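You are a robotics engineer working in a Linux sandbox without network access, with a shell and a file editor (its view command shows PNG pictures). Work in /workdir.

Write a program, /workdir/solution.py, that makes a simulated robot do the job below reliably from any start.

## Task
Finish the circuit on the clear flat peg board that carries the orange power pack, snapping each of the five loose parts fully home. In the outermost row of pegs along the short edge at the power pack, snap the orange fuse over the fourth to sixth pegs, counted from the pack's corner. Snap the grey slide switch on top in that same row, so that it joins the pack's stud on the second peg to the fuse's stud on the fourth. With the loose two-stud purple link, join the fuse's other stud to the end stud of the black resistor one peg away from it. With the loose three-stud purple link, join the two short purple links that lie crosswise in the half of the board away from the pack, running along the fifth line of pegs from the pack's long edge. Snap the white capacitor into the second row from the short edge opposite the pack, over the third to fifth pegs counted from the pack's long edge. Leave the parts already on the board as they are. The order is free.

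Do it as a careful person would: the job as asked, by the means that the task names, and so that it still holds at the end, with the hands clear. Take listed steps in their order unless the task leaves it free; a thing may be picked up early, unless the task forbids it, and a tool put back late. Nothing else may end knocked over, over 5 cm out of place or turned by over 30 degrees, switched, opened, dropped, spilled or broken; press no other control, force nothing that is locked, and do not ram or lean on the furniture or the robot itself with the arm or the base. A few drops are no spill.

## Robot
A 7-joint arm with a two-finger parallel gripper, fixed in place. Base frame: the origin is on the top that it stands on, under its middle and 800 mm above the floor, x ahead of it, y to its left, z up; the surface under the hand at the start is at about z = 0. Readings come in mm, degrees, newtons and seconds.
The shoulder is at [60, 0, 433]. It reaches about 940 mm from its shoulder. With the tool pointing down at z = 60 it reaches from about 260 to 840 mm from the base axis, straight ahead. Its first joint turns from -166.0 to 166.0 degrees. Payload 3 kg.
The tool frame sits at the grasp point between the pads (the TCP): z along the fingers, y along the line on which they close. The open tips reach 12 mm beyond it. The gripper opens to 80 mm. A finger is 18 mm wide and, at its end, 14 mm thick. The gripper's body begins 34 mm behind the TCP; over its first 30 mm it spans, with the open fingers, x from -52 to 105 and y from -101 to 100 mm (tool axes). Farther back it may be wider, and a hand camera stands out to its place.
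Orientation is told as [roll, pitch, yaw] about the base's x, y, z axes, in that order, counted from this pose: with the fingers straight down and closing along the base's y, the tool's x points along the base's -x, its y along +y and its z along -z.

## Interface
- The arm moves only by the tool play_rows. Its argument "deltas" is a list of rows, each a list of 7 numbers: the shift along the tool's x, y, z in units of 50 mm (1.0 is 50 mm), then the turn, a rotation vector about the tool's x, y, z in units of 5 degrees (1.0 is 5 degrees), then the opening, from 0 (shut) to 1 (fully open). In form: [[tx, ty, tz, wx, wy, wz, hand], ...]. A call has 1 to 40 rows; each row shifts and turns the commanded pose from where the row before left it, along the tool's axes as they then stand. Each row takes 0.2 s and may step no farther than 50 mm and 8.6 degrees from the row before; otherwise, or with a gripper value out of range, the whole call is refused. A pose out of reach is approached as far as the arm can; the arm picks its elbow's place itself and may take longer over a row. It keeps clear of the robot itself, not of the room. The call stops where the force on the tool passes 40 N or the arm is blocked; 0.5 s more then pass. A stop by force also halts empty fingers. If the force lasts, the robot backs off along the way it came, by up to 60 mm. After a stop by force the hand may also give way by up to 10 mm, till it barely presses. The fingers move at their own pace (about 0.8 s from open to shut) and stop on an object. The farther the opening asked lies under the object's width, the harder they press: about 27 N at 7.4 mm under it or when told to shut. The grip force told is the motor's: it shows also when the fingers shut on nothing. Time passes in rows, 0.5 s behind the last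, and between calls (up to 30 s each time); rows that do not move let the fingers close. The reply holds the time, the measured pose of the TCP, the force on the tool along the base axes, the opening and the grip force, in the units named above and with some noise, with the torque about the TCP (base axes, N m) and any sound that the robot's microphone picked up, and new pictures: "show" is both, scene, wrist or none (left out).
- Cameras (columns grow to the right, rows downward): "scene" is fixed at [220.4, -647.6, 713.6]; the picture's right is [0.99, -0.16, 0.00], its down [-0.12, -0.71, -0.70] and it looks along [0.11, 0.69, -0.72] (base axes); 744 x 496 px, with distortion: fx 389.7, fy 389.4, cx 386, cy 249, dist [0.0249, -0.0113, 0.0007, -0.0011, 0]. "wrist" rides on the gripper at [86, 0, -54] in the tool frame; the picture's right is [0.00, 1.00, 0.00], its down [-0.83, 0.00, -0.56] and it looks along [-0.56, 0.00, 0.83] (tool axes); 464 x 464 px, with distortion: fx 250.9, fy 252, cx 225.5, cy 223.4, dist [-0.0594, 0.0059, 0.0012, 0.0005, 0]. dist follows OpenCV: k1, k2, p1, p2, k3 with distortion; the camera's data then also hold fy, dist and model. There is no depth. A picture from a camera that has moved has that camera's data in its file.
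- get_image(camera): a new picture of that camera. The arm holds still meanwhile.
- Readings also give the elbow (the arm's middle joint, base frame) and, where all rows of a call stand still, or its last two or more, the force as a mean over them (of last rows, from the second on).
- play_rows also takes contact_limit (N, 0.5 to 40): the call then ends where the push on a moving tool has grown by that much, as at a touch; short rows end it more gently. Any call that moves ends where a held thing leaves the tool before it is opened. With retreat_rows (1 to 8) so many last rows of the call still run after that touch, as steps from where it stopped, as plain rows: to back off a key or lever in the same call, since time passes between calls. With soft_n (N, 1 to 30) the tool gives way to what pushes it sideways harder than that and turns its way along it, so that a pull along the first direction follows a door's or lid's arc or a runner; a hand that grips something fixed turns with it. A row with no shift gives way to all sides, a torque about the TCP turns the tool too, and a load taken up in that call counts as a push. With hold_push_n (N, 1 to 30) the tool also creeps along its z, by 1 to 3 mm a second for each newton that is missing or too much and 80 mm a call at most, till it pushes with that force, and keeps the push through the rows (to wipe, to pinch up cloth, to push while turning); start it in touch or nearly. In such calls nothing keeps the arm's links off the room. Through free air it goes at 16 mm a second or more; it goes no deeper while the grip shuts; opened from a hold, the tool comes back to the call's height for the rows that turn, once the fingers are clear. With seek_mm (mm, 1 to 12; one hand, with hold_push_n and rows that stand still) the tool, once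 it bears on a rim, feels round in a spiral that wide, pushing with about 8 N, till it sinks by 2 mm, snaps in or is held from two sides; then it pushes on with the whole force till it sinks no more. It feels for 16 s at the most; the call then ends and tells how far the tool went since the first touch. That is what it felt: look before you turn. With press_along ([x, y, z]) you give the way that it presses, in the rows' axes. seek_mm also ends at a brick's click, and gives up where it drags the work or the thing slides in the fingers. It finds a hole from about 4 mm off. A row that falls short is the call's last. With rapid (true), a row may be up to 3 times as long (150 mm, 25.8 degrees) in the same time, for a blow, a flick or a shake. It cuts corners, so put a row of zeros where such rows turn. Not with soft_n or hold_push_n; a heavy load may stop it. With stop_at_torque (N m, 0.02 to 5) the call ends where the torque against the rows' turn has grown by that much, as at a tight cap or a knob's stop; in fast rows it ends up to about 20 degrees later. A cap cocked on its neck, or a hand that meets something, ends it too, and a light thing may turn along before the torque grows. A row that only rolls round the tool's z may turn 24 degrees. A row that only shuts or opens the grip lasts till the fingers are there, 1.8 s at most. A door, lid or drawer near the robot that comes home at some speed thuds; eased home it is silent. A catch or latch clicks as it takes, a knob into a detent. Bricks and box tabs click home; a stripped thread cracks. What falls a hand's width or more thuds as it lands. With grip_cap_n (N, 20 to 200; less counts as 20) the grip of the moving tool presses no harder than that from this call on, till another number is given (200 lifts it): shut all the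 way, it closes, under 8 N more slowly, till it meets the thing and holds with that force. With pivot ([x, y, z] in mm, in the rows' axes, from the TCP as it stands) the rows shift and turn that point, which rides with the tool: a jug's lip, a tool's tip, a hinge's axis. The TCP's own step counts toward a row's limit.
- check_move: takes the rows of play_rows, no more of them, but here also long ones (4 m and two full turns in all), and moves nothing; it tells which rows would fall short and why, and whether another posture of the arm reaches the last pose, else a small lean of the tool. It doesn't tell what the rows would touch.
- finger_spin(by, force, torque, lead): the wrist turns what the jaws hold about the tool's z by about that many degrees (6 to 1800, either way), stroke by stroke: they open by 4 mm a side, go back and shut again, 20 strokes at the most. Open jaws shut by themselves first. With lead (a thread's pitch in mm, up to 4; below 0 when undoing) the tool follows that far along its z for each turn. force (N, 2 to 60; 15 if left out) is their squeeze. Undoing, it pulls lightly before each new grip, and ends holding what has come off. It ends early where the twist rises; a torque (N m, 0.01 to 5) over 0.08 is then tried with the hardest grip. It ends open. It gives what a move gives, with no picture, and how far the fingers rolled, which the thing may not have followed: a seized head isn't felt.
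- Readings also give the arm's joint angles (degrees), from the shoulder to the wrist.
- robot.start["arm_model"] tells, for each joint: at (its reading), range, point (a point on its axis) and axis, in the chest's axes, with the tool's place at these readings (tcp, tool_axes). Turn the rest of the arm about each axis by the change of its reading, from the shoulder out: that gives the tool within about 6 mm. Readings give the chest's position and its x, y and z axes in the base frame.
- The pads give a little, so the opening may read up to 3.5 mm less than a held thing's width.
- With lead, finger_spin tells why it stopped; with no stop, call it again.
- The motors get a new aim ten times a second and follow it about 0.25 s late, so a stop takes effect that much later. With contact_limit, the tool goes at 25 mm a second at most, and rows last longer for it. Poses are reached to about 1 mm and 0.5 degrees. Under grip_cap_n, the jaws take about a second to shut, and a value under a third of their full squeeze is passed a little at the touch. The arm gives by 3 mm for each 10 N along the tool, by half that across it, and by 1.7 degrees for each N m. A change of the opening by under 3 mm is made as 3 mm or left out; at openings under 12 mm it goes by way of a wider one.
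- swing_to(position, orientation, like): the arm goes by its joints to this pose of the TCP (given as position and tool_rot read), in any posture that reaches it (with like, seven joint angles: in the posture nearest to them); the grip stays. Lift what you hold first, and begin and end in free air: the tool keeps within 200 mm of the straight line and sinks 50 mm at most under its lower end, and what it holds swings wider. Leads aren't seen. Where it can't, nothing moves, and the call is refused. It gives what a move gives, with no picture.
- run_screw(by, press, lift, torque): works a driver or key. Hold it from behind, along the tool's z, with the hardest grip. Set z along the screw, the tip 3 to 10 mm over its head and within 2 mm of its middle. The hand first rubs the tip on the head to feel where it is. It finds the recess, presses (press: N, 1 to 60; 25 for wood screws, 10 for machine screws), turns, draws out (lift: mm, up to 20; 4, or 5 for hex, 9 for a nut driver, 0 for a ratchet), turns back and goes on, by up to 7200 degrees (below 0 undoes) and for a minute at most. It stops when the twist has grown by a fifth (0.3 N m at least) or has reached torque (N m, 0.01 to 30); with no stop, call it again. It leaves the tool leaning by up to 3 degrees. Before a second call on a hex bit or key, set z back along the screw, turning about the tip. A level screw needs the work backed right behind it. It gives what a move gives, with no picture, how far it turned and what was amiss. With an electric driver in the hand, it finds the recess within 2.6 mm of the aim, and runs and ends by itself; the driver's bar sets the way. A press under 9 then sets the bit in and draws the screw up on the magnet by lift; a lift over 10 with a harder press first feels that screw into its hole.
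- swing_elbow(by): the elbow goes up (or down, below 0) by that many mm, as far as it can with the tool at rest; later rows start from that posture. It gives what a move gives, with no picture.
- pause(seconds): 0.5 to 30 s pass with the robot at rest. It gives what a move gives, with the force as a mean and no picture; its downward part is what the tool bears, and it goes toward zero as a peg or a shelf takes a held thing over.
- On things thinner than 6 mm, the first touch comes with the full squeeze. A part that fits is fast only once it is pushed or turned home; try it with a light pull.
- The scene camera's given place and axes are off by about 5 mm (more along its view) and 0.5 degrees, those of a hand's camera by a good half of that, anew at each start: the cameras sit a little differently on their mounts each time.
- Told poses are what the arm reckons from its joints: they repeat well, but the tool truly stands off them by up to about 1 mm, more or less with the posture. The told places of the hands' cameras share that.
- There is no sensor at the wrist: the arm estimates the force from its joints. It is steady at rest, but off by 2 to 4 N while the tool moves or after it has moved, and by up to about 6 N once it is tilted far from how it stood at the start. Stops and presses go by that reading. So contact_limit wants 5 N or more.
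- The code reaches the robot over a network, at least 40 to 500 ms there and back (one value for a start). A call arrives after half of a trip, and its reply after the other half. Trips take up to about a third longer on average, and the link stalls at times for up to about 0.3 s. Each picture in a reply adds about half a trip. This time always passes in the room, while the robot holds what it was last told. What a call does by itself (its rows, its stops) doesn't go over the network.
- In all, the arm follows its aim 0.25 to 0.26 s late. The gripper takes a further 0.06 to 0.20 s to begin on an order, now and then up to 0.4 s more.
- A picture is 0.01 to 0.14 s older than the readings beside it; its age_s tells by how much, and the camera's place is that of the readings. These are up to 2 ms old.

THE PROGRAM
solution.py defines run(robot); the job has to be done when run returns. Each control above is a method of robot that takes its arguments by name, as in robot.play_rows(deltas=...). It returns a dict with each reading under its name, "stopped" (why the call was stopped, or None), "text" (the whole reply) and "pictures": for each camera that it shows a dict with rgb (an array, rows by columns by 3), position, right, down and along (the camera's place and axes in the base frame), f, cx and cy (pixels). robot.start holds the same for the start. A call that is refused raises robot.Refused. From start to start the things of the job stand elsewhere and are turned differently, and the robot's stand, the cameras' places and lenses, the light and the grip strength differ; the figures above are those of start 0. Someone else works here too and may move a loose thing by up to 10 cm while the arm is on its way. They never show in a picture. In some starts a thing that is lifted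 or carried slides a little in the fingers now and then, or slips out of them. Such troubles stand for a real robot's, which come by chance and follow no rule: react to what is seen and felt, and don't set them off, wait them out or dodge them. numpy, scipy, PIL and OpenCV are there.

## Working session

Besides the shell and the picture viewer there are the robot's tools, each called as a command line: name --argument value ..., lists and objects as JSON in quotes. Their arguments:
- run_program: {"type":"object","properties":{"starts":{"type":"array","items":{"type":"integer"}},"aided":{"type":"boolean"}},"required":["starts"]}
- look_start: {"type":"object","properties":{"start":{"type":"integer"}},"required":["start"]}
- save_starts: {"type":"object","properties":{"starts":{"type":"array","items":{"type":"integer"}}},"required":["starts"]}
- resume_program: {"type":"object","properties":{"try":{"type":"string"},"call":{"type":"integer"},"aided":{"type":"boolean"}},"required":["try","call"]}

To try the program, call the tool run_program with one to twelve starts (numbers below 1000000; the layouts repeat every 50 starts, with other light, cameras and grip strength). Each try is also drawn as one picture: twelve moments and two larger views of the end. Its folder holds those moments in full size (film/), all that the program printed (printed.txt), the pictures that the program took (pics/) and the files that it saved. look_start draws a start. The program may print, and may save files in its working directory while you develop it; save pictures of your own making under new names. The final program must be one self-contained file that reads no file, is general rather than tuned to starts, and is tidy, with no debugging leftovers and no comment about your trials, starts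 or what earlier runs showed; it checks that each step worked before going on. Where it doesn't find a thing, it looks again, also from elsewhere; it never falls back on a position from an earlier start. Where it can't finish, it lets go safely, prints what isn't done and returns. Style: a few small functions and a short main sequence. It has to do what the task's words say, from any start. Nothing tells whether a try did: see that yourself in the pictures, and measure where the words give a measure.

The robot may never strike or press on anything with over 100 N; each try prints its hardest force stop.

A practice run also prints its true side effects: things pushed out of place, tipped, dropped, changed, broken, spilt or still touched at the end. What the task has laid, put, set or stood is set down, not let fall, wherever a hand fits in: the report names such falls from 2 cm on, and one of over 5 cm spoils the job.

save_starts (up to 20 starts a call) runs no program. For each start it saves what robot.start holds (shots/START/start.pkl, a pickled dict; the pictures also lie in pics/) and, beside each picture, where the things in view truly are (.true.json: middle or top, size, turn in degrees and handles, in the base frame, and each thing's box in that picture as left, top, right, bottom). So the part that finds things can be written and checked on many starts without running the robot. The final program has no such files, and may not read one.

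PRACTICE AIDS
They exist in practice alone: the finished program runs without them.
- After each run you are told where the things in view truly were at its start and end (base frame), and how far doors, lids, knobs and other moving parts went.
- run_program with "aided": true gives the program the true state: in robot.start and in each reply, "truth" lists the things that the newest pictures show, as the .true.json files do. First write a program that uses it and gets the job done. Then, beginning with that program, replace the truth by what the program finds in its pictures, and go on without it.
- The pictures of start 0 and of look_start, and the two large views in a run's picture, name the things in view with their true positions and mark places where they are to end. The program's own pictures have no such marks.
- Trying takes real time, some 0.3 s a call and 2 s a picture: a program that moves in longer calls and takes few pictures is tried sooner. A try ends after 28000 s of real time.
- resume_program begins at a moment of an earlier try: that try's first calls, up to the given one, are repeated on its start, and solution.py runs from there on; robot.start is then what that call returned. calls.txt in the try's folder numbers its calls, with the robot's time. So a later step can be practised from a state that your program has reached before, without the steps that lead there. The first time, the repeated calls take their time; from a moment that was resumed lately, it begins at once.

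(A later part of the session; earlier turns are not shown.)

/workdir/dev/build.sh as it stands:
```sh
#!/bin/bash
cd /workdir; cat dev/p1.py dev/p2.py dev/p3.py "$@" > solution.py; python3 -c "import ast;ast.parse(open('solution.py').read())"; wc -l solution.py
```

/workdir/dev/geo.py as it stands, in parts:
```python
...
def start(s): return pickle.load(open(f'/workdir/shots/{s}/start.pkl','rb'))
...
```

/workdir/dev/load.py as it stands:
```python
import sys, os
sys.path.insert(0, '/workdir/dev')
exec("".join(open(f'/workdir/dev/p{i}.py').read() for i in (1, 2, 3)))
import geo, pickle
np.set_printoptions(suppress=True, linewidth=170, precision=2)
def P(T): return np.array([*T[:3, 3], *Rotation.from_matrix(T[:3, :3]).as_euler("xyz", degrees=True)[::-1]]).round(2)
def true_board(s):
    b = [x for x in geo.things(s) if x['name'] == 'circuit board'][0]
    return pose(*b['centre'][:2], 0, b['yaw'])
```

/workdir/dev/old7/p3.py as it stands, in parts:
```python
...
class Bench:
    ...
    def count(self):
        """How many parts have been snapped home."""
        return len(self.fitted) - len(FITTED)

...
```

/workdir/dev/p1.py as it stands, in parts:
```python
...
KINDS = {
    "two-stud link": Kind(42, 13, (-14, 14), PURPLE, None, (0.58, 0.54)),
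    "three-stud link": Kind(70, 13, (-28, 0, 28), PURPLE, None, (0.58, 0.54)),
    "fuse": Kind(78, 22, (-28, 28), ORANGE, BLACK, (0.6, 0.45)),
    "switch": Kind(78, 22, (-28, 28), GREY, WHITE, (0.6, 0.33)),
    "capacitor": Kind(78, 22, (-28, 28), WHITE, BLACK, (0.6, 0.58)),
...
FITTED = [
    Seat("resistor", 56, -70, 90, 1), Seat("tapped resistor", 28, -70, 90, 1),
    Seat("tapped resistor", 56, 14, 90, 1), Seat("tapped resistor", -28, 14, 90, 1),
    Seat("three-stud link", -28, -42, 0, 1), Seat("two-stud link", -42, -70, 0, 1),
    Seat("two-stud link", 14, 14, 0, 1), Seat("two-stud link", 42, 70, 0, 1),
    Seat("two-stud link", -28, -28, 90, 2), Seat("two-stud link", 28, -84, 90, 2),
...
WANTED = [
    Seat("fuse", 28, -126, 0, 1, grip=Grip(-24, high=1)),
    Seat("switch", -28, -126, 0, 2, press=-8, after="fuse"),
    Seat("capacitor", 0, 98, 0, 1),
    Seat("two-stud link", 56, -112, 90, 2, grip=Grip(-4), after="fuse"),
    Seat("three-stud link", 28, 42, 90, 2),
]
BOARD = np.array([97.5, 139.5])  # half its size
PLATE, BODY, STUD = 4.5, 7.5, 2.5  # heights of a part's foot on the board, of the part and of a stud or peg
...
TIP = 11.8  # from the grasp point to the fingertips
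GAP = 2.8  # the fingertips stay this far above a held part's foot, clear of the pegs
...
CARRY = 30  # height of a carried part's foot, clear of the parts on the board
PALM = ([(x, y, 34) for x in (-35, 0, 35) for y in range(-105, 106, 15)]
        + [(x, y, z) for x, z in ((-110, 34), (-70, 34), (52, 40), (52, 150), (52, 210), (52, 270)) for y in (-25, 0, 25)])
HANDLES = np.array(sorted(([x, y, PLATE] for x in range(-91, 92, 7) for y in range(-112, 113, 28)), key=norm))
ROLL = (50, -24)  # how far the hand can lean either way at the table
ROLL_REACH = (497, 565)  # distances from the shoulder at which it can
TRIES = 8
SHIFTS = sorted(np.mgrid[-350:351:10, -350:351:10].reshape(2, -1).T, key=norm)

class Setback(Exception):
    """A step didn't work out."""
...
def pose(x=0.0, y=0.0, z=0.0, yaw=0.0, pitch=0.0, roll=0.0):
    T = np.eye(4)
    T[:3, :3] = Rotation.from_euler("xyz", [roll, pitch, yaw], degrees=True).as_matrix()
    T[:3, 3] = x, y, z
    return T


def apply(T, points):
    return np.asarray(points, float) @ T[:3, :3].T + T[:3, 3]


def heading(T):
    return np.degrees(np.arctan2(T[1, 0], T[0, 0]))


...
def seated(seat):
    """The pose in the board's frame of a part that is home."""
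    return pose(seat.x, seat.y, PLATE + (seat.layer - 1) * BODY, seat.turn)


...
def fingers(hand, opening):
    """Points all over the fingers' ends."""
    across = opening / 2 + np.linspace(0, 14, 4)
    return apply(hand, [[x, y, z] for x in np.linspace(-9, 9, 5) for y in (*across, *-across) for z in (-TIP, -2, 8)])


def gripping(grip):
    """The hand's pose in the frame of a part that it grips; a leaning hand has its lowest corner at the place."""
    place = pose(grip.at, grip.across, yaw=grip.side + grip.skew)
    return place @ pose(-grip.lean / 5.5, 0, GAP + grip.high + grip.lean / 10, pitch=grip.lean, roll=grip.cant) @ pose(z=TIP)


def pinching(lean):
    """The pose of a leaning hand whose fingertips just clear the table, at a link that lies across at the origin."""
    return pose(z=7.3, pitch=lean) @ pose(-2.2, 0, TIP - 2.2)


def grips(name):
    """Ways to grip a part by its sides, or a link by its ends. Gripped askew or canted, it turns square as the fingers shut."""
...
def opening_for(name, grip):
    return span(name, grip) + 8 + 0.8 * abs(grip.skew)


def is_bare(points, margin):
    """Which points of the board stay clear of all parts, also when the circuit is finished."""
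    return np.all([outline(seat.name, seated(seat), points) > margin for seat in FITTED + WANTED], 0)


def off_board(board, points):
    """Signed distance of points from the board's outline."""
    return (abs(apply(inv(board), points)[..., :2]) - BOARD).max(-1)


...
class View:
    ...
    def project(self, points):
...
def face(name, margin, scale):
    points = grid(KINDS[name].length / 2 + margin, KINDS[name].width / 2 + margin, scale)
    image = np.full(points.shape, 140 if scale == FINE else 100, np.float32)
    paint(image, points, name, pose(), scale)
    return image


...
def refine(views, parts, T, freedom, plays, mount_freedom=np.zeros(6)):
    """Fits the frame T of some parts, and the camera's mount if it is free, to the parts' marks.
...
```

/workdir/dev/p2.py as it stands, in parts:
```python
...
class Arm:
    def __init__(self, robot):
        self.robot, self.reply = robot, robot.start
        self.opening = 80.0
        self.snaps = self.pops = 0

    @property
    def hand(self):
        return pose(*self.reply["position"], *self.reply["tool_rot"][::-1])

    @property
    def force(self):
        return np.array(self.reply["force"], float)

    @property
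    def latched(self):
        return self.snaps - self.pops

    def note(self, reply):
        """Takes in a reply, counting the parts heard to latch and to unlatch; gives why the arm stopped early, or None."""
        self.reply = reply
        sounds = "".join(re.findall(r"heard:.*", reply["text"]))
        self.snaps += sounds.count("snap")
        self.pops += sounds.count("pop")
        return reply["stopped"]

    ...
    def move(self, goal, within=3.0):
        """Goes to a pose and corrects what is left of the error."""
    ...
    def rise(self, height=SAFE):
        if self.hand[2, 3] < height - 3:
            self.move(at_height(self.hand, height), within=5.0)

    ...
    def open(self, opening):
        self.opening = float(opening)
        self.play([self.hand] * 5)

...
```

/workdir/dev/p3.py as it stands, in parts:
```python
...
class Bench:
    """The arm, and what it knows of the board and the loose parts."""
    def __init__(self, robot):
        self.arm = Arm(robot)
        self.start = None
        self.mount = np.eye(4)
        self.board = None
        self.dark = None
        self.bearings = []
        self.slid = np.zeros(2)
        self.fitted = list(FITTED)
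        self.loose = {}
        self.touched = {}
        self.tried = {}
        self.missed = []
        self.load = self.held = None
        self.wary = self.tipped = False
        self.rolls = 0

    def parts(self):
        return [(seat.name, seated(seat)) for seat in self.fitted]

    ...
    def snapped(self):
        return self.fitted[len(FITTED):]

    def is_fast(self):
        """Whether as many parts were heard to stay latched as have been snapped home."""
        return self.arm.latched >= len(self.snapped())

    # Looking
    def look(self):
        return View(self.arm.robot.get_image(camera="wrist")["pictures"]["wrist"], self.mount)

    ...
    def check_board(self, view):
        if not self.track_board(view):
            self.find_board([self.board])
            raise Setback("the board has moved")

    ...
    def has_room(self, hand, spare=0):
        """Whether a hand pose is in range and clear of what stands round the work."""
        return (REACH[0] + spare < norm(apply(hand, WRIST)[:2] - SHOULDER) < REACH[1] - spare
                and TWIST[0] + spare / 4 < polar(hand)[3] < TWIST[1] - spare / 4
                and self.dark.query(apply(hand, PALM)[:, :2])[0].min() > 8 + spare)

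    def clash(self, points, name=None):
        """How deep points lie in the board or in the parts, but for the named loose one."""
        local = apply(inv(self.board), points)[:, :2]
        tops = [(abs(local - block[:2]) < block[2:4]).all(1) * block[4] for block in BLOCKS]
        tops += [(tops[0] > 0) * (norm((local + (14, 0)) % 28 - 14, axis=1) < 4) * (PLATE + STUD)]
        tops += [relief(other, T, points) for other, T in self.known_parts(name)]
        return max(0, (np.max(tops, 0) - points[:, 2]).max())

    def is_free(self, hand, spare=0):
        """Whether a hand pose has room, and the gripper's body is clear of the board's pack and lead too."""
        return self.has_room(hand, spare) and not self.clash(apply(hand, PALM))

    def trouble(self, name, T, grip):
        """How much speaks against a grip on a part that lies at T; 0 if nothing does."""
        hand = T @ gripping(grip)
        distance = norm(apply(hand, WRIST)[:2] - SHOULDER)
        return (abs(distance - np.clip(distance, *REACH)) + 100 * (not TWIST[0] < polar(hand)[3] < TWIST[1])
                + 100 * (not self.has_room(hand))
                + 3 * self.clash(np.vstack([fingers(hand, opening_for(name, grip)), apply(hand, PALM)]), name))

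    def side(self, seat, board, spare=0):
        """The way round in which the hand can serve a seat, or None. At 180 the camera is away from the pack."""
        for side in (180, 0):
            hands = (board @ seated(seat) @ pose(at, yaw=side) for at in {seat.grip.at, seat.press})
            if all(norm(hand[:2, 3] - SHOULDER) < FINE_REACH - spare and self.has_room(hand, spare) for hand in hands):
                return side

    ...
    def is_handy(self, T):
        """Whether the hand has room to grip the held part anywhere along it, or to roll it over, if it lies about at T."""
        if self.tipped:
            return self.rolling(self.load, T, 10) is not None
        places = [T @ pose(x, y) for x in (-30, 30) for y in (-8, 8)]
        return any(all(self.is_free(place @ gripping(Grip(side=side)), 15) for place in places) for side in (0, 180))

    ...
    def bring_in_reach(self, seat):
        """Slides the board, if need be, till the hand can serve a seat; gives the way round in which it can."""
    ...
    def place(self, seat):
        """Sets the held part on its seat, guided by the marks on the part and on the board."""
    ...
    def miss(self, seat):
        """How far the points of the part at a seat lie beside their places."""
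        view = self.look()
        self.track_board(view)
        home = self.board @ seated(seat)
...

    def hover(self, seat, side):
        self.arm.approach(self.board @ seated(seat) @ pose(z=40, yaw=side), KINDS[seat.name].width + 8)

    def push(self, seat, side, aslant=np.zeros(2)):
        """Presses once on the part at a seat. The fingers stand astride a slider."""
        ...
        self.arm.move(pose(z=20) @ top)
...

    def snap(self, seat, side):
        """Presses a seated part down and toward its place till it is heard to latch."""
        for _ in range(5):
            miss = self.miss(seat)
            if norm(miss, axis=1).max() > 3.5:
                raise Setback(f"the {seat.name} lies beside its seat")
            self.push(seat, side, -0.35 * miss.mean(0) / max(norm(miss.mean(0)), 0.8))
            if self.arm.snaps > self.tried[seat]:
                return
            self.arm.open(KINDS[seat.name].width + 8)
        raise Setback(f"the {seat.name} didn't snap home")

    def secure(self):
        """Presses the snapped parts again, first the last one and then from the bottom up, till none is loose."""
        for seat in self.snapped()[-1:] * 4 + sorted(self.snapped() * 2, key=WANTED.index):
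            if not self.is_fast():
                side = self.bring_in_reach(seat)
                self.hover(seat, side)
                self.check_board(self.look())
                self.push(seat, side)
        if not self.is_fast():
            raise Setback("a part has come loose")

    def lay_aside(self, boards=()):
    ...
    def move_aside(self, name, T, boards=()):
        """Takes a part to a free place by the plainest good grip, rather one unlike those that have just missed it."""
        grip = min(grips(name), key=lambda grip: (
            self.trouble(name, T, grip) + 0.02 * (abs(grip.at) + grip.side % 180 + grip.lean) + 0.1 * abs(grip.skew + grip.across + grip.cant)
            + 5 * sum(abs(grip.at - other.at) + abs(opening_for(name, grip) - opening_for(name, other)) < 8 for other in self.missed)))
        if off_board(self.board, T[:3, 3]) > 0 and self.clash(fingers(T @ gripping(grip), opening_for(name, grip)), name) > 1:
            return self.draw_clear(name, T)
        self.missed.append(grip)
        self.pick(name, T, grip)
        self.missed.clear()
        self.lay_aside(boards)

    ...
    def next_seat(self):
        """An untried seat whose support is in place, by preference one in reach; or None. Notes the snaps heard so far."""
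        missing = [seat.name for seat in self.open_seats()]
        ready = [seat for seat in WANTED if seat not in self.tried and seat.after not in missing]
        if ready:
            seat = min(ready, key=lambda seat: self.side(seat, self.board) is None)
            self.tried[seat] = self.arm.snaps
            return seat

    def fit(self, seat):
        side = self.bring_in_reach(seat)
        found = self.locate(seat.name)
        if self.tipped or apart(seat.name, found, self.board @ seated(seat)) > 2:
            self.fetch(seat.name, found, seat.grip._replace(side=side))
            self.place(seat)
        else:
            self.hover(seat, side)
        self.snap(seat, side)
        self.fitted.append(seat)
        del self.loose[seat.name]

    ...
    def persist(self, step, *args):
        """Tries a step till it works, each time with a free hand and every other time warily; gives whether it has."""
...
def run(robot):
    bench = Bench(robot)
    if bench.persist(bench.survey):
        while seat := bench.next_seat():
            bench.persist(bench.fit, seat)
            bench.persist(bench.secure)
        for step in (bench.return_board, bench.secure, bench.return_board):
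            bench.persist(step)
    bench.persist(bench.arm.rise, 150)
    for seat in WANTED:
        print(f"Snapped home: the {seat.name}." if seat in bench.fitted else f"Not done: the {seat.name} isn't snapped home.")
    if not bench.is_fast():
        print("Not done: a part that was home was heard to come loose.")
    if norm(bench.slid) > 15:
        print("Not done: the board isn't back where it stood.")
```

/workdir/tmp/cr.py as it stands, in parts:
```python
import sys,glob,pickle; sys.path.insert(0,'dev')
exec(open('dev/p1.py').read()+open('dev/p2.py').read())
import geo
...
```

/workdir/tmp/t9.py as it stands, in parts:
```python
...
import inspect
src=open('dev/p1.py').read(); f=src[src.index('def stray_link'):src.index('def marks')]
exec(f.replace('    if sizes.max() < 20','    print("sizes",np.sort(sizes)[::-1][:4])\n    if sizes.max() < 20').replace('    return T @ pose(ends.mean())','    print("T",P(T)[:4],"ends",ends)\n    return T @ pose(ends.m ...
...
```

```bash
cd /workdir; mkdir -p dev/old8; cp dev/p[123].py dev/old8/; python3 - <<'E'
import re
def sub(f,a,b):
    s=open(f).read(); assert s.count(a)==1,(f,a,s.count(a)); open(f,'w').write(s.replace(a,b))
sub('dev/p1.py','''BOARD = np.array([97.5, 139.5])''','''SPRINGY = [WANTED[0], FITTED[0], FITTED[-1], WANTED[3]] + 3 * [WANTED[1]]  # parts that a press may spring, bottom up
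BOARD = np.array([97.5, 139.5])''')
sub('dev/p1.py','''TRIES = 8
''','''TRIES = 8
''')
sub('dev/p2.py','''    @property
    def latched(self):
        return self.snaps - self.pops
''','''    @property
    def clicks(self):
        return self.snaps + self.pops
''')
sub('dev/p3.py','''    def is_fast(self):
        """Whether as many parts were heard to stay latched as have been snapped home."""
        return self.arm.latched >= len(self.snapped())
''','''    def unlatched(self):
        """How many of the parts on the board aren't latched, going by the snaps and pops heard."""
        return max(0, len(self.snapped()) - self.arm.snaps + self.arm.pops)
''')
sub('dev/p3.py','''        self.rolls = 0
''','''        self.rolls = 0
        self.spare_presses = 25
''')
sub('dev/p3.py','''    def hover(self, seat, side):''','''    def square(self, seat):
        """Sets the part just placed straight by a light squeeze, if it has come to lie askew on its seat."""
        arm, width = self.arm, KINDS[seat.name].width
        for _ in range(3):
            if not 1.1 < abs(self.miss(seat) @ (self.board @ seated(seat))[:2, 1]).max() < 4:
                return
            hand = self.board @ seated(seat) @ inv(self.held)
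            arm.open(width + 8)
            arm.move(pose(z=10) @ hand)
            arm.move(pose(z=1.5) @ hand, 0.5)
            arm.open(width - 1)
            arm.open(width + 5)
            arm.move(pose(z=25) @ hand)

    def hover(self, seat, side):''')
sub('dev/p3.py','''        """Presses a seated part down and toward its place till it is heard to latch."""''','''        """Presses a seated part down and toward its place till it is heard to latch, or another to spring."""''')
sub('dev/p3.py','''            if self.arm.snaps > self.tried[seat]:''','''            if self.arm.clicks > self.tried[seat]:''')
sub('dev/p3.py','''        """Presses the snapped parts again, first the last one and then from the bottom up, till none is loose."""
        for seat in self.snapped()[-1:] * 4 + sorted(self.snapped() * 2, key=WANTED.index):
            if not self.is_fast():
                side = self.bring_in_reach(seat)
                self.hover(seat, side)
                self.check_board(self.look())
                self.push(seat, side)
        if not self.is_fast():
            raise Setback("a part has come loose")
''','''        """Presses parts again till all are latched; first the newest, if only one is loose."""
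        while self.unlatched() and self.spare_presses > 0:
            for seat in self.snapped()[-1:] * (3 if self.unlatched() == 1 else 0) + SPRINGY:
                if self.unlatched() and seat in self.fitted:
                    self.spare_presses -= 1
                    side = self.bring_in_reach(seat)
                    self.hover(seat, side)
                    self.check_board(self.look())
                    self.push(seat, side)
''')
sub('dev/p3.py','''Notes the snaps heard so far."""''','''Notes the clicks heard so far."""''')
sub('dev/p3.py','''            self.tried[seat] = self.arm.snaps''','''            self.tried[seat] = self.arm.clicks''')
sub('dev/p3.py','''            self.place(seat)
        else:''','''            self.place(seat)
            self.square(seat)
        else:''')
sub('dev/p3.py','''        print(f"Snapped home: the {seat.name}." if seat in bench.fitted else f"Not done: the {seat.name} isn't snapped home.")
    if not bench.is_fast():
        print("Not done: a part that was home was heard to come loose.")
''','''        print(f"Fitted: the {seat.name}." if seat in bench.fitted else f"Not done: the {seat.name} isn't snapped home.")
    if bench.unlatched():
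        print(f"Not done: {bench.unlatched()} of the parts on the board won't stay latched.")
''')
E
grep -n "refine board" runs/064_start162/log.txt | sed -n 1,3p | cut -c1-300; grep -n "drag" runs/064_start162/log.txt | head -8 | cut -c1-150
```

```text
5:   refine board [580.45  44.28   0.    90.65   0.     0.  ] d [ 0.28 -0.45  0.    0.65  0.    0.  ] ['32/32'] 
22:   refine board [583.43  41.92   0.    90.53   0.     0.  ] d [-2.39 -2.96  0.   -0.11  0.    0.  ] ['32/32', '32/32', '32/32', '32/32', '32/32', '31/32', '32/32', '32/32'] [ 2.1  -0.26  0.98  0.09  0.09 -0.41]
55:   refine board [583.24  41.93   0.    90.51   0.     0.  ] d [ 0.01  0.19  0.   -0.02  0.    0.  ] ['31/32'] 
188:#142 bring_in_reach/slide_board/drag/move t281.7 [525.0, 42.2, 30.4] [0.0, 0.0, 95.6] F [0.2, -0.2, 1.9] w 0.0 27.9 
189:#143 bring_in_reach/slide_board/drag/touch t285.6 [526.3, 42.3, 19.7] [-0.1, 0.1, 95.6] F [1.1, 0.7, 2.2] w 0.0 28.4 stopped in row 15: the force 
190:#144 fit/bring_in_reach/slide_board/drag t287.3 [525.9, 42.2, 17.5] [-0.2, 0.1, 95.6] F [-2.3, 0.9, 12.4] w 0.0 28.2  mean force: [-0.97, 1.12, 10
191:#145 fit/bring_in_reach/slide_board/drag t290.9 [467.5, 42.9, 17.4] [-0.4, 0.1, 95.6] F [4.5, -0.2, 10.3] w 0.0 28.4 
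192:#146 slide_board/drag/rise/move t292.4 [465.0, 43.0, 90.5] [-0.1, 0.1, 95.6] F [0.2, 0.6, -0.9] w 0.0 28.5 
2767:#2562 bring_in_reach/slide_board/drag/move t3580.9 [493.6, 47.2, 30.3] [0.2, 0.0, 95.9] F [0.3, -0.1, 2.1] w 0.0 28.3  stops so far: 6, the harde
2768:#2563 bring_in_reach/slide_board/drag/touch t3584.8 [493.6, 47.4, 19.3] [0.2, 0.0, 95.9] F [0.3, -0.3, 4.1] w 0.0 28.6 stopped in row 15: the for
2769:#2564 secure/bring_in_reach/slide_board/drag t3586.5 [495.1, 47.6, 17.4] [0.0, 0.0, 95.9] F [-0.2, -1.5, 11.4] w 0.0 28.0  mean force: [-0.81, -1
```

```bash
cd /workdir; cat > dev/x9.py <<'E'

# ---- development: state of 064_start162 at the two-stud link
def _run(robot):
    b = Bench(robot)
    b.board = pose(515.73, 42.18, 0, 91.35); b.mount = pose(2.1, -0.26, 0.98, 0.09, 0.09, -0.41)
    b.dark = cKDTree([[5000, 5000]]); b.start = b.arm.hand; b.bearings = [-30, 40]
    b.fitted += [WANTED[2], WANTED[4], WANTED[0], WANTED[1]]; b.arm.snaps = 4
    b.held = inv(pose(629.3, 100.3, 32.7, 1.2, -0.3, 0.1)) @ pose(626.51, 100.63, 19.27, -178.7, 0.18, -0.1)
    b.arm.opening = robot.start["gripper_width"]
    seat = WANTED[3]; b.tried[seat] = 4
    side = b.side(seat, b.board)
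    if robot.start["gripper_width"] > 5:
        b.square(seat); b.snap(seat, side)
    else:
        b.arm.pops = 2
    b.fitted.append(seat)
    b.persist(b.secure)
    print("unlatched", b.unlatched(), "spare", b.spare_presses)
    b.arm.rise(150); b.look()
E
dev/build.sh dev/dbg.py dev/x9.py
```

```text
1295 solution.py
```

resume_program --try "runs/064_start162" --call 270 --aided true

```text
start 162: the program ran to its end; ended at 516 s after 24 calls; force stops 1, the hardest at 40 N; side effects: work board was pushed out of place; picture: runs/065_start162/film.png
truly, at the start (base frame, mm): circuit board middle [583.0, 41.0, 4.0], turned 91.0 degrees; fuse module middle [480.0, 220.0, 5.0], turned -90.0 degrees; capacitor module middle [560.0, 220.0, 6.0], turned -90.0 degrees; main switch middle [400.0, 223.0, 12.0], slid to 0.0 (shut 0.0, open 6.0); slide switch module middle [400.0, 220.0, 5.0], turned -90.0 degrees; tapped resistor middle [568.0, 97.0, 10.0], turned 91.0 degrees; short link middle [513.0, 82.0, 10.0], turned 91.0 degrees; short link middle [610.0, 97.0, 17.0], turned 91.0 degrees; short link middle [569.0, 55.0, 10.0], turned 91.0 degrees; resistor module middle [652.0, 98.0, 10.0], turned 91.0 degrees; tapped resistor middle [653.0, 70.0, 10.0], turned 91.0 degrees; short link middle [667.0, 70.0, 17.0], turned 91.0 degrees; tapped resistor middle [569.0, 13.0, 10.0], turned 91.0 degrees; short link middle [611.0, 13.0, 17.0], turned 91.0 degrees; lower medium link middle [625.0, 13.0, 10.0], turned 91.0 degrees; medium link middle [781.0, 122.0, 43.0], turned -90.0 degrees
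truly, at the end (base frame, mm): circuit board middle [515.0, 41.0, 4.0], turned 91.0 degrees; short link middle [626.0, 100.0, 17.0], turned -89.0 degrees; short link middle [599.0, 71.0, 17.0], turned 91.0 degrees; fuse module middle [640.0, 72.0, 10.0], turned 91.0 degrees; resistor module middle [584.0, 99.0, 10.0], turned 91.0 degrees; tapped resistor middle [585.0, 71.0, 10.0], turned 91.0 degrees; main switch middle [642.0, 13.0, 25.0], slid to 0.0 (shut 0.0, open 6.0); short link middle [542.0, 98.0, 17.0], turned 91.0 degrees; slide switch module middle [642.0, 16.0, 17.0], turned 91.0 degrees; short link middle [586.0, 1.0, 10.0], turned 91.0 degrees; lower medium link middle [558.0, 14.0, 10.0], turned 91.0 degrees; short link middle [544.0, 14.0, 17.0], turned 91.0 degrees; jack plug middle [594.0, -38.0, 35.0], turned 91.0 degrees; lead middle [627.0, -52.0, 43.0]; tapped resistor middle [500.0, 97.0, 10.0], turned 91.0 degrees; power pack middle [615.0, -26.0, 16.0], turned 91.0 degrees
truly, parts that move: main switch slides from 0 (shut) to 6 (open) mm: 0 at the start, 0 to 0 on the way, 0 at the end
unlatched 0 spare 25
```

resume_program --try "runs/064_start162" --call 287 --aided true

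```text
start 162: the program ran to its end; ended at 893 s after 278 calls; force stops 0; side effects: work board was pushed out of place; picture: runs/066_start162/film.png
truly, at the start (base frame, mm): circuit board middle [583.0, 41.0, 4.0], turned 91.0 degrees; fuse module middle [480.0, 220.0, 5.0], turned -90.0 degrees; capacitor module middle [560.0, 220.0, 6.0], turned -90.0 degrees; main switch middle [400.0, 223.0, 12.0], slid to 0.0 (shut 0.0, open 6.0); slide switch module middle [400.0, 220.0, 5.0], turned -90.0 degrees; tapped resistor middle [568.0, 97.0, 10.0], turned 91.0 degrees; short link middle [513.0, 82.0, 10.0], turned 91.0 degrees; short link middle [610.0, 97.0, 17.0], turned 91.0 degrees; short link middle [569.0, 55.0, 10.0], turned 91.0 degrees; resistor module middle [652.0, 98.0, 10.0], turned 91.0 degrees; tapped resistor middle [653.0, 70.0, 10.0], turned 91.0 degrees; short link middle [667.0, 70.0, 17.0], turned 91.0 degrees; tapped resistor middle [569.0, 13.0, 10.0], turned 91.0 degrees; short link middle [611.0, 13.0, 17.0], turned 91.0 degrees; lower medium link middle [625.0, 13.0, 10.0], turned 91.0 degrees; medium link middle [781.0, 122.0, 43.0], turned -90.0 degrees
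truly, at the end (base frame, mm): circuit board middle [518.0, 42.0, 4.0], turned 91.0 degrees; lead middle [629.0, -51.0, 43.0]; main switch middle [645.0, 14.0, 25.0], slid to 0.0 (shut 0.0, open 6.0); jack plug middle [597.0, -37.0, 35.0], turned 91.0 degrees; slide switch module middle [645.0, 17.0, 17.0], turned 91.0 degrees; power pack middle [618.0, -25.0, 16.0], turned 91.0 degrees; short link middle [589.0, 2.0, 10.0], turned 91.0 degrees; short link middle [601.0, 72.0, 17.0], turned 91.0 degrees; fuse module middle [643.0, 73.0, 10.0], turned 91.0 degrees; short link middle [629.0, 101.0, 17.0], turned -89.0 degrees; lower medium link middle [561.0, 15.0, 10.0], turned 91.0 degrees; tapped resistor middle [587.0, 72.0, 10.0], turned 91.0 degrees; short link middle [803.0, 10.0, 110.0], turned -90.0 degrees; short link middle [547.0, 15.0, 17.0], turned 91.0 degrees; short link middle [803.0, 38.0, 110.0], turned -90.0 degrees; red led module middle [815.0, -18.0, 150.0], turned -90.0 degrees
truly, parts that move: main switch slides from 0 (shut) to 6 (open) mm: 0 at the start, 0 to 0 on the way, 0 at the end
unlatched 0 spare 11
```

```bash
cd /workdir; cut -c1-170 runs/065_start162/log.txt; echo; grep -E "heard|secure/look|SETBACK" runs/066_start162/log.txt | cut -c1-150; grep -E "press/touch" runs/066_start162/log.txt | cut -c1-90
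```

```text
#1 _run/square/miss/look PIC wrist
   refine board [515.67  42.05   0.    91.36   0.     0.  ] d [-0.13  0.06  0.    0.01  0.    0.  ] ['11/14'] 
   refine two-stud link [627.05 100.83  13.11 176.3    0.3    0.  ] d [-0.75 -0.11  0.11 -5.07  0.3   0.  ] ['3/3'] 
#2 _run/square/open t487.7 [628.9, 100.7, 52.0] [0.0, 0.0, 1.0] F [1.3, -0.7, -1.2] w 20.9 0.1  mean force: [1.28, -0.84, -1.14] stops so far: 1, the hardest at 40 N
#3 _run/square/move t488.9 [629.1, 99.5, 35.9] [-0.1, 0.0, 1.5] F [0.1, -0.1, 0.8] w 20.9 0.1  stops so far: 1, the hardest at 40 N
#4 _run/square/move t490.1 [629.6, 100.5, 26.8] [0.0, -0.2, 1.3] F [1.1, -0.2, -0.2] w 20.9 0.1  stops so far: 1, the hardest at 40 N
#5 _run/square/open t492.0 [629.6, 100.5, 27.0] [0.0, -0.2, 1.3] F [1.8, -0.3, -0.6] w 13.0 5.4  mean force: [1.47, -0.27, -0.54] stops so far: 1, the hardest at 40 N
#6 _run/square/open t494.0 [629.8, 100.7, 26.7] [0.0, -0.3, 1.3] F [1.5, 0.6, 0.6] w 18.0 0.0  mean force: [1.18, 0.31, 0.46] stops so far: 1, the hardest at 40 N
#7 _run/square/move t495.2 [628.4, 100.4, 50.0] [0.0, -0.2, 1.2] F [1.1, -0.6, 0.2] w 18.0 0.0  stops so far: 1, the hardest at 40 N
#8 _run/square/miss/look PIC wrist
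   refine board [515.64  42.14   0.    91.32   0.     0.  ] d [ 0.09  0.03  0.   -0.04  0.    0.  ] ['11/14'] 
   refine two-stud link [ 626.9   100.54   13.14 -178.93    0.53    0.  ] d [-0.58  0.18  0.14 -0.25  0.53  0.  ] ['3/3'] 
#9 _run/snap/miss/look PIC wrist
   refine board [515.69  42.15   0.    91.32   0.     0.  ] d [ 0.   -0.05  0.    0.    0.    0.  ] ['11/14'] 
   refine two-stud link [ 626.91  100.51   13.1  -179.07    0.37    0.  ] d [-0.54  0.22  0.1  -0.39  0.37  0.  ] ['3/3'] 
#10 _run/snap/push/open t498.6 [628.4, 100.5, 49.9] [0.0, -0.2, 1.3] F [1.2, -0.5, 0.2] w 0.0 31.4  mean force: [1.15, -0.55, 0.18] stops so far: 1, the hardest at 40 N
#11 _run/snap/push/move t499.7 [626.8, 101.0, 50.9] [0.0, -0.2, 1.3] F [0.8, -0.5, 0.4] w 0.0 31.6  stops so far: 1, the hardest at 40 N
#12 _run/snap/push/move t500.9 [626.3, 100.6, 39.9] [-0.2, 0.2, 1.2] F [0.4, -0.3, 0.4] w 0.0 31.2  stops so far: 1, the hardest at 40 N
#13 _run/snap/push/move t502.1 [626.4, 101.0, 39.4] [0.3, 0.0, 1.3] F [0.5, -0.2, -0.4] w 0.0 31.2  stops so far: 1, the hardest at 40 N
#14 snap/push/press/touch t504.9 [627.0, 100.7, 33.5] [0.3, 0.0, 1.3] F [1.3, 0.8, 2.1] w 0.0 30.8 stopped in row 10: the force on the tool changed by as much as was aske
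#15 _run/snap/push/press t506.1 [626.8, 100.6, 33.3] [0.3, 0.0, 1.3] F [1.1, 0.9, 5.8] w 0.0 31.2  stops so far: 1, the hardest at 40 N
#16 _run/snap/push/press t507.2 [627.1, 100.9, 33.3] [0.2, 0.0, 1.2] F [0.2, -0.2, 8.0] w 0.0 31.7  stops so far: 1, the hardest at 40 N
#17 _run/snap/push/press t508.4 [627.0, 101.1, 33.2] [0.2, -0.1, 1.2] F [0.7, 0.1, 9.5] w 0.0 31.5  stops so far: 1, the hardest at 40 N
#18 _run/snap/push/press t509.6 [626.9, 101.2, 33.1] [0.3, -0.3, 1.3] F [1.2, 0.4, 13.6] w 0.0 31.5  stops so far: 1, the hardest at 40 N
#19 _run/snap/push/press t510.8 [626.5, 100.9, 32.2] [0.2, -0.3, 1.2] F [1.1, -1.7, 13.9] w 0.0 31.6  heard: snap stops so far: 1, the hardest at 40 N
#20 _run/snap/push/press t512.1 [625.9, 100.4, 48.2] [0.3, 0.1, 1.3] F [0.7, -0.4, -1.2] w 0.0 31.5  stops so far: 1, the hardest at 40 N
#21 _run/persist/free_hand t513.1 [626.3, 100.7, 48.4] [0.3, 0.0, 1.3] F [0.5, -0.9, -1.5] w 0.0 32.2  mean force: [0.46, -0.65, -1.52] stops so far: 1, the hardest at 40
#22 persist/free_hand/rise/move t514.5 [626.0, 100.3, 94.9] [0.3, 0.0, 1.3] F [1.1, -0.4, -0.6] w 0.0 31.7  stops so far: 1, the hardest at 40 N
#23 _run/rise/move t515.9 [626.5, 100.8, 150.0] [0.3, 0.0, 1.3] F [0.5, 0.0, -0.1] w 0.0 31.3  stops so far: 1, the hardest at 40 N
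#24 _run/look PIC wrist

#7 _run/persist/secure/look PIC wrist
#28 _run/persist/secure/look PIC wrist
#38 persist/secure/push/press t562.3 [585.4, 100.6, 24.6] [-0.1, -0.1, 0.9] F [-2.5, 0.7, 20.0] w 0.0 32.0  heard: snap stops so far: 1, the hardest a
#45 _run/persist/secure/look PIC wrist
#65 _run/persist/secure/look PIC wrist
#74 persist/secure/push/press t611.6 [627.4, 101.2, 32.2] [-0.2, -0.1, 1.5] F [-3.7, -2.4, 15.9] w 0.0 31.7  heard: snap stops so far: 1, the hardest 
#81 _run/persist/secure/look PIC wrist
#89 persist/secure/push/press t634.1 [643.5, 9.2, 31.7] [0.4, -0.2, -88.7] F [-1.4, -0.1, 14.6] w 13.0 0.2  heard: pop stops so far: 1, the hardest at
#102 _run/persist/secure/look PIC wrist
#124 _run/persist/secure/look PIC wrist
#145 _run/persist/secure/look PIC wrist
#166 _run/persist/secure/look PIC wrist
#186 _run/persist/secure/look PIC wrist
#193 secure/push/press/touch t777.1 [544.0, 98.2, 32.2] [0.1, -0.4, 1.5] F [1.4, -0.2, 2.7] w 0.0 31.2 stopped in row 10: the force on the tool change
#200 _run/persist/secure/look PIC wrist
#222 _run/persist/secure/look PIC wrist
#244 _run/persist/secure/look PIC wrist
#265 _run/persist/secure/look PIC wrist
#275 persist/secure/push/press t889.2 [644.8, 9.9, 31.8] [0.3, 0.0, -88.8] F [-2.1, -1.4, 21.4] w 13.0 0.4  heard: snap stops so far: 1, the hardest a
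#11 secure/push/press/touch t525.2 [640.3, 72.0, 26.8] [-0.3, 0.0, -89.4] F [-0.1, -0.7, 2
#32 secure/push/press/touch t555.3 [585.4, 101.3, 26.1] [-0.2, 0.1, 1.0] F [1.6, -0.1, 1.6
#49 secure/push/press/touch t578.5 [543.8, 98.5, 33.3] [0.0, 0.1, 1.1] F [1.2, 0.0, 1.8] w
#69 secure/push/press/touch t605.8 [627.1, 101.1, 33.5] [-0.2, 0.2, 1.6] F [0.9, -0.3, 2.0
#85 secure/push/press/touch t629.4 [643.9, 9.3, 32.4] [0.3, -0.3, -88.7] F [-0.7, 0.1, 2.0
#108 secure/push/press/touch t659.5 [644.0, 8.2, 31.9] [0.1, -0.2, -88.8] F [-0.3, 0.2, 2.
#128 secure/push/press/touch t686.9 [644.5, 8.4, 31.9] [0.1, 0.2, -88.8] F [-0.6, 0.3, 2.5
#149 secure/push/press/touch t716.8 [642.8, 73.2, 26.8] [0.0, 0.0, -88.9] F [-0.6, -0.6, 1
#171 secure/push/press/touch t747.8 [586.5, 100.4, 24.7] [-0.1, 0.0, 1.5] F [-0.6, -1.1, 3
#193 secure/push/press/touch t777.1 [544.0, 98.2, 32.2] [0.1, -0.4, 1.5] F [1.4, -0.2, 2.7
#205 secure/push/press/touch t794.9 [627.5, 101.4, 32.4] [0.1, 0.0, 1.0] F [-0.2, 1.4, 2.9
#227 secure/push/press/touch t825.7 [645.0, 9.4, 32.0] [-0.2, 0.0, -88.9] F [-0.5, 0.3, 1.
#249 secure/push/press/touch t854.9 [644.5, 9.2, 31.8] [0.1, -0.1, -88.9] F [0.5, -0.2, 2.
#269 secure/push/press/touch t882.1 [644.3, 9.9, 31.9] [-0.1, 0.1, -88.7] F [-0.4, 0.4, 3.
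```

```bash
cd /workdir; dev/build.sh; python3 -m pyflakes solution.py 2>&1 | head; awk 'length>122{print FILENAME": "FNR": "length": "$0}' dev/p1.py dev/p2.py dev/p3.py; python3 - <<'E'
import ast,re
s=open('/workdir/solution.py').read(); t=ast.parse(s)
names=[n.name for n in ast.walk(t) if isinstance(n,(ast.FunctionDef,ast.ClassDef))]+[x.id for n in t.body if isinstance(n,ast.Assign) for tt in n.targets for x in ast.walk(tt) if isinstance(x,ast.Name)]
print([n for n in names if len(re.findall(r'\b'+n+r'\b',s))<2])
print(sorted(((n.end_lineno-n.lineno+1,n.name) for n in ast.walk(t) if isinstance(n,ast.FunctionDef)),reverse=True)[:8])
E
```

```text
1204 solution.py
python3.13: No module named pyflakes
dev/p1.py: 54: 129: BLOCKS = [(0, 0, 100, 142, 2.5), (-70, -112, 26, 27, 32), (-88, -98, 32, 45, 72)]  # board, pack, lead: middle, half size, height
dev/p1.py: 68: 123:         + [(x, y, z) for x, z in ((-110, 34), (-70, 34), (52, 40), (52, 150), (52, 210), (52, 270)) for y in (-25, 0, 25)])
dev/p1.py: 147: 125:     return place @ pose(-grip.lean / 5.5, 0, GAP + grip.high + grip.lean / 10, pitch=grip.lean, roll=grip.cant) @ pose(z=TIP)
dev/p1.py: 156: 128:     """Ways to grip a part by its sides, or a link by its ends. Gripped askew or canted, it turns square as the fingers shut."""
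dev/p2.py: 69: 123:         """Takes in a reply, counting the parts heard to latch and to unlatch; gives why the arm stopped early, or None."""
dev/p2.py: 110: 125:             return not self.note(self.robot.swing_to(position=goal[:3, 3].tolist(), orientation=[0, 0, float(heading(goal))],
dev/p3.py: 89: 124:         self.board, agree = refine(views, self.parts(), self.board, (5, 5, 0, 2, 0, 0), (7, 3, 2), (5, 5, 5, 0.5, 0.5, 0.5))
dev/p3.py: 116: 123:             if name in names and not any(rival > score and norm(other[:2, 3] - T[:2, 3]) < 25 for rival, _, other in hits):
dev/p3.py: 178: 123:         """Updates the held part's pose in the hand. It has either slid down between the fingers or sits a little aside."""
dev/p3.py: 237: 134:                 if self.is_free(hand) and self.has_room(pose(*shift) @ hand) and is_bare(fingers(inv(self.board) @ hand, 0), 6).all():
dev/p3.py: 243: 133:             shifts = (shift for shift in SHIFTS if all(self.side(seat, pose(*shift) @ self.board, 16) is not None for seat in seats))
dev/p3.py: 254: 126:             hands = [upright @ pose(x * spare, y * spare) @ pinching(lean) for lean in ROLL for x in (-1, 1) for y in (-1, 1)]
dev/p3.py: 260: 123:         """Whether the hand has room to grip the held part anywhere along it, or to roll it over, if it lies about at T."""
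dev/p3.py: 275: 127:                     and self.is_free(T @ inv(self.held)) and self.is_handy(T) and not self.clash(apply(T, margin), self.load)):
dev/p3.py: 443: 142:             self.trouble(name, T, grip) + 0.02 * (abs(grip.at) + grip.side % 180 + grip.lean) + 0.1 * abs(grip.skew + grip.across + grip.cant)
dev/p3.py: 444: 135:             + 5 * sum(abs(grip.at - other.at) + abs(opening_for(name, grip) - opening_for(name, other)) < 8 for other in self.missed)))
dev/p3.py: 445: 126:         if off_board(self.board, T[:3, 3]) > 0 and self.clash(fingers(T @ gripping(grip), opening_for(name, grip)), name) > 1:
dev/p3.py: 453: 124:         """Pinches a tipped link by its ends and rolls it onto its next face. The way it rolls changes every second time."""
dev/p3.py: 481: 124:         """An untried seat whose support is in place, by preference one in reach; or None. Notes the clicks heard so far."""
['run']
[(26, 'paint'), (25, 'refine'), (24, 'spot'), (23, 'pick'), (22, 'stray_link'), (19, 'pattern'), (18, 'survey'), (17, 'sight')]
```

```bash
cd /workdir; python3 - <<'E'
def sub(f,a,b):
    s=open(f).read(); assert s.count(a)==1,(f,a,s.count(a)); open(f,'w').write(s.replace(a,b))
p1,p2,p3='dev/p1.py','dev/p2.py','dev/p3.py'
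sub(p1,'''BLOCKS = [(0, 0, 100, 142, 2.5), (-70, -112, 26, 27, 32), (-88, -98, 32, 45, 72)]  # board, pack, lead: middle, half size, height
''','''BLOCKS = [  # middle, half size and height
    (0, 0, 100, 142, 2.5),  # the board
    (-70, -112, 26, 27, 32),  # the pack
    (-88, -98, 32, 45, 72),  # its lead
]
''')
sub(p1,'''PALM = ([(x, y, 34) for x in (-35, 0, 35) for y in range(-105, 106, 15)]
        + [(x, y, z) for x, z in ((-110, 34), (-70, 34), (52, 40), (52, 150), (52, 210), (52, 270)) for y in (-25, 0, 25)])
''','''PROFILE = ((-110, 34), (-70, 34), (52, 40), (52, 150), (52, 210), (52, 270))  # the camera and the wrist from the side
PALM = ([(x, y, 34) for x in (-35, 0, 35) for y in range(-105, 106, 15)]
        + [(x, y, z) for x, z in PROFILE for y in (-25, 0, 25)])
''')
sub(p1,'''    return place @ pose(-grip.lean / 5.5, 0, GAP + grip.high + grip.lean / 10, pitch=grip.lean, roll=grip.cant) @ pose(z=TIP)
''','''    tips = pose(-grip.lean / 5.5, 0, GAP + grip.high + grip.lean / 10, pitch=grip.lean, roll=grip.cant)
    return place @ tips @ pose(z=TIP)
''')
sub(p1,'''    """Ways to grip a part by its sides, or a link by its ends. Gripped askew or canted, it turns square as the fingers shut."""''',
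'''    """Ways to grip a part by its sides, or a link by its ends. Gripped askew or canted, it turns square."""''')
sub(p2,'''        """Takes in a reply, counting the parts heard to latch and to unlatch; gives why the arm stopped early, or None."""''',
'''        """Takes in a reply, counting the parts heard to latch and unlatch; gives why the arm stopped early, or None."""''')
sub(p2,'''        try:
            return not self.note(self.robot.swing_to(position=goal[:3, 3].tolist(), orientation=[0, 0, float(heading(goal))],
                                                     like=[float(bearing), 20, 0, 130, 0, 30, float(-twist)]))
''','''        position, orientation = goal[:3, 3].tolist(), [0, 0, float(heading(goal))]
        posture = [float(bearing), 20, 0, 130, 0, 30, float(-twist)]
        try:
            return not self.note(self.robot.swing_to(position=position, orientation=orientation, like=posture))
''')
sub(p3,'''        self.board, agree = refine(views, self.parts(), self.board, (5, 5, 0, 2, 0, 0), (7, 3, 2), (5, 5, 5, 0.5, 0.5, 0.5))
''','''        self.board, agree = refine(views, self.parts(), self.board, (5, 5, 0, 2, 0, 0), (7, 3, 2),
                                   mount_freedom=(5, 5, 5, 0.5, 0.5, 0.5))
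''')
sub(p3,'''            if name in names and not any(rival > score and norm(other[:2, 3] - T[:2, 3]) < 25 for rival, _, other in hits):
''','''            beaten = any(rival > score and norm(other[:2, 3] - T[:2, 3]) < 25 for rival, _, other in hits)
            if name in names and not beaten:
''')
sub(p3,'''        """Updates the held part's pose in the hand. It has either slid down between the fingers or sits a little aside."""''',
'''        """Updates the held part's pose in the hand, where it has either slid down or sits a little aside."""''')
sub(p3,'''                if self.is_free(hand) and self.has_room(pose(*shift) @ hand) and is_bare(fingers(inv(self.board) @ hand, 0), 6).all():
''','''                tips = fingers(inv(self.board) @ hand, 0)
                if self.is_free(hand) and self.has_room(pose(*shift) @ hand) and is_bare(tips, 6).all():
''')
sub(p3,'''            shifts = (shift for shift in SHIFTS if all(self.side(seat, pose(*shift) @ self.board, 16) is not None for seat in seats))
''','''            shifts = (shift for shift in SHIFTS
                      if all(self.side(seat, pose(*shift) @ self.board, 16) is not None for seat in seats))
''')
sub(p3,'''            hands = [upright @ pose(x * spare, y * spare) @ pinching(lean) for lean in ROLL for x in (-1, 1) for y in (-1, 1)]
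''','''            hands = [upright @ pose(x * spare, y * spare) @ pinching(lean)
                     for lean in ROLL for x in (-1, 1) for y in (-1, 1)]
''')
sub(p3,'''        """Whether the hand has room to grip the held part anywhere along it, or to roll it over, if it lies about at T."""''',
'''        """Whether the hand has room to grip the held part anywhere, or to roll it over, if it lies about at T."""''')
sub(p3,'''                    and self.is_free(T @ inv(self.held)) and self.is_handy(T) and not self.clash(apply(T, margin), self.load)):
''','''                    and self.is_free(T @ inv(self.held)) and self.is_handy(T)
                    and not self.clash(apply(T, margin), self.load)):
''')
sub(p3,'''        """Takes a part to a free place by the plainest good grip, rather one unlike those that have just missed it."""
        grip = min(grips(name), key=lambda grip: (
            self.trouble(name, T, grip) + 0.02 * (abs(grip.at) + grip.side % 180 + grip.lean) + 0.1 * abs(grip.skew + grip.across + grip.cant)
            + 5 * sum(abs(grip.at - other.at) + abs(opening_for(name, grip) - opening_for(name, other)) < 8 for other in self.missed)))
        if off_board(self.board, T[:3, 3]) > 0 and self.clash(fingers(T @ gripping(grip), opening_for(name, grip)), name) > 1:
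''','''        """Takes a part to a free place."""
        grip = self.best_grip(name, T)
        tips = fingers(T @ gripping(grip), opening_for(name, grip))
        if off_board(self.board, T[:3, 3]) > 0 and self.clash(tips, name) > 1:
''')
sub(p3,'''    def side(self, seat, board, spare=0):''','''    def best_grip(self, name, T):
        """The plainest good grip on a part that lies at T, rather one unlike those that have just missed it."""
        def cost(grip):
            oddness = abs(grip.at) + grip.side % 180 + grip.lean + 5 * abs(grip.skew + grip.across + grip.cant)
            alike = sum(abs(grip.at - other.at) + abs(opening_for(name, grip) - opening_for(name, other)) < 8
                        for other in self.missed)
            return self.trouble(name, T, grip) + 0.02 * oddness + 5 * alike

        return min(grips(name), key=cost)

    def side(self, seat, board, spare=0):''')
sub(p3,'''        """Pinches a tipped link by its ends and rolls it onto its next face. The way it rolls changes every second time."""''',
'''        """Pinches a tipped link by its ends and rolls it onto its next face, twice one way and twice the other."""''')
sub(p3,'''        """An untried seat whose support is in place, by preference one in reach; or None. Notes the clicks heard so far."""''',
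'''        """An untried seat whose support is in place, rather one in reach; or None. Notes the clicks heard so far."""''')
E
dev/build.sh; awk 'length>120{print FNR": "length": "$0}' solution.py; python3 tmp/t4.py 2>&1 | tail -22 | cut -c1-200
```

```text
1226 solution.py
219: 121:         u, v = np.moveaxis(self.project(points).round().clip(0, np.array(self.clear.shape[::-1]) - 1).astype(int), -1, 0)
811: 122:         """Seeks a loose part near a place from four sides at once. It may lie tilted, and a link may have tipped over."""
950: 121:         """The nearest handy place where the held part has bare table all round, clear of some poses of the board too."""
Traceback (most recent call last):
  File "/workdir/tmp/t4.py", line 42, in <module>
    for s in range(20): print(s,sim(stands[s],true_board(s)),flush=True)
                                ~~~^^^^^^^^^^^^^^^^^^^^^^^^^
  File "/workdir/tmp/t4.py", line 34, in sim
    while seat:=f.next_seat(): f.fit(seat)
                ~~~~~~~~~~~^^
  File "<string>", line 1169, in next_seat
AttributeError: 'A' object has no attribute 'clicks'
```

```bash
cd /workdir; python3 - <<'E'
def sub(f,a,b):
    s=open(f).read(); assert s.count(a)==1,(f,a,s.count(a)); open(f,'w').write(s.replace(a,b))
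p1,p2,p3='dev/p1.py','dev/p2.py','dev/p3.py'
sub(p1,'''        u, v = np.moveaxis(self.project(points).round().clip(0, np.array(self.clear.shape[::-1]) - 1).astype(int), -1, 0)
''','''        last = np.array(self.clear.shape[::-1]) - 1
        u, v = np.moveaxis(self.project(points).round().clip(0, last).astype(int), -1, 0)
''')
sub(p3,'''It may lie tilted, and a link may have tipped over."""''','''It may lie tilted, or be a tipped link."""''')
sub(p3,'''clear of some poses of the board too."""''','''clear of the given boards too."""''')
E
dev/build.sh; grep -n "snaps" tmp/t4.py; sed -i 's/snaps *= *0/snaps=clicks=0/' tmp/t4.py; python3 tmp/t4.py 2>&1 | tail -22 | cut -c1-200
```

```text
1227 solution.py
7:        s.W=W; s.arm=type('A',(),{'snaps':0})(); s.load=None; s.board=board; s.slid=np.zeros(2); s.fitted=list(FITTED); s.tried={}; s.missed=[]; s.notes=[]; s.tipped=False; s.touched={}
Traceback (most recent call last):
  File "/workdir/tmp/t4.py", line 42, in <module>
    for s in range(20): print(s,sim(stands[s],true_board(s)),flush=True)
                                ~~~^^^^^^^^^^^^^^^^^^^^^^^^^
  File "/workdir/tmp/t4.py", line 34, in sim
    while seat:=f.next_seat(): f.fit(seat)
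                ~~~~~~~~~~~^^
  File "<string>", line 1170, in next_seat
AttributeError: 'A' object has no attribute 'clicks'
```

```bash
cd /workdir; sed -i "s/{'snaps':0}/{'snaps':0,'clicks':0}/" tmp/t4.py; python3 tmp/t4.py 2>&1 | tail -22 | cut -c1-200; dev/build.sh; grep -nE "open\(\"|pickle|import os|truth|start [0-9]|TODO" solution.py
```

```text
Traceback (most recent call last):
  File "/workdir/tmp/t4.py", line 42, in <module>
    for s in range(20): print(s,sim(stands[s],true_board(s)),flush=True)
                                ~~~^^^^^^^^^^^^^^^^^^^^^^^^^
  File "/workdir/tmp/t4.py", line 34, in sim
    while seat:=f.next_seat(): f.fit(seat)
                               ~~~~~^^^^^^
  File "<string>", line 1179, in fit
  File "<string>", line 1064, in square
  File "<string>", line 1054, in miss
  File "<string>", line 716, in look
AttributeError: 'A' object has no attribute 'robot'
1227 solution.py
```

```bash
cd /workdir; sed -i "s/^\(\s*\)def snap(/\1def square(s,seat): pass\n\1def snap(/" tmp/t4.py; python3 tmp/t4.py 2>&1 | tail -22 | cut -c1-200
```

```text
0 aside-two130(3,0,24,c0) aside-thr178(0,0,32,c0) (1s)
1 B50/l0/o69 B50/l0/o69 (1s)
2 aside-two78(0,0,12,c0) aside-thr136(0,0,32,c0) B70/l0/o69 B70/l0/o69 (1s)
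3 push-cap72(0,0,0,c5) B80/l0/o91 B80/l0/o91 (1s)
4 B206/l10/o93 B206/l10/o93 (1s)
5 cap@0 B166/l0/o56 fus@0 swi@0 B166/l0/o56 (1s)
6 aside-cap113(0,0,0,c-5) AT(530,280) B166/l14/o71 B166/l14/o71 (2s)
7 B117/l4/o63 aside-thr120(0,0,24,c0) B117/l4/o63 (1s)
8 B148/l1/o56 B148/l1/o56 (1s)
9 aside-two130(3,0,24,c0) aside-thr136(0,0,32,c0) thr@0 (1s)
10 aside-two111(0,0,24,c0) aside-thr120(0,0,32,c0) (1s)
11 B136/l0/o91 B136/l0/o91 (1s)
12 aside-thr170(0,0,32,c0) B70/l0/o56 aside-two108(0,0,24,c0) B70/l0/o56 (2s)
13 thr@0 (0s)
14 push-thr133(0,0,0,c0) AT(199,63) B160/l8/o90 aside-cap42(0,0,0,c-5) B160/l8/o90 (1s)
15 aside-two111(0,0,24,c0) aside-thr120(0,0,32,c0) (1s)
16 aside-thr58(0,0,12,c0) (0s)
17 aside-two113(0,0,24,c0) aside-thr215(0,0,32,c0) (1s)
18 B70/l0/o91 B70/l0/o91 (0s)
19 aside-two108(0,0,24,c0) aside-thr169(0,0,32,c0) (1s)
```

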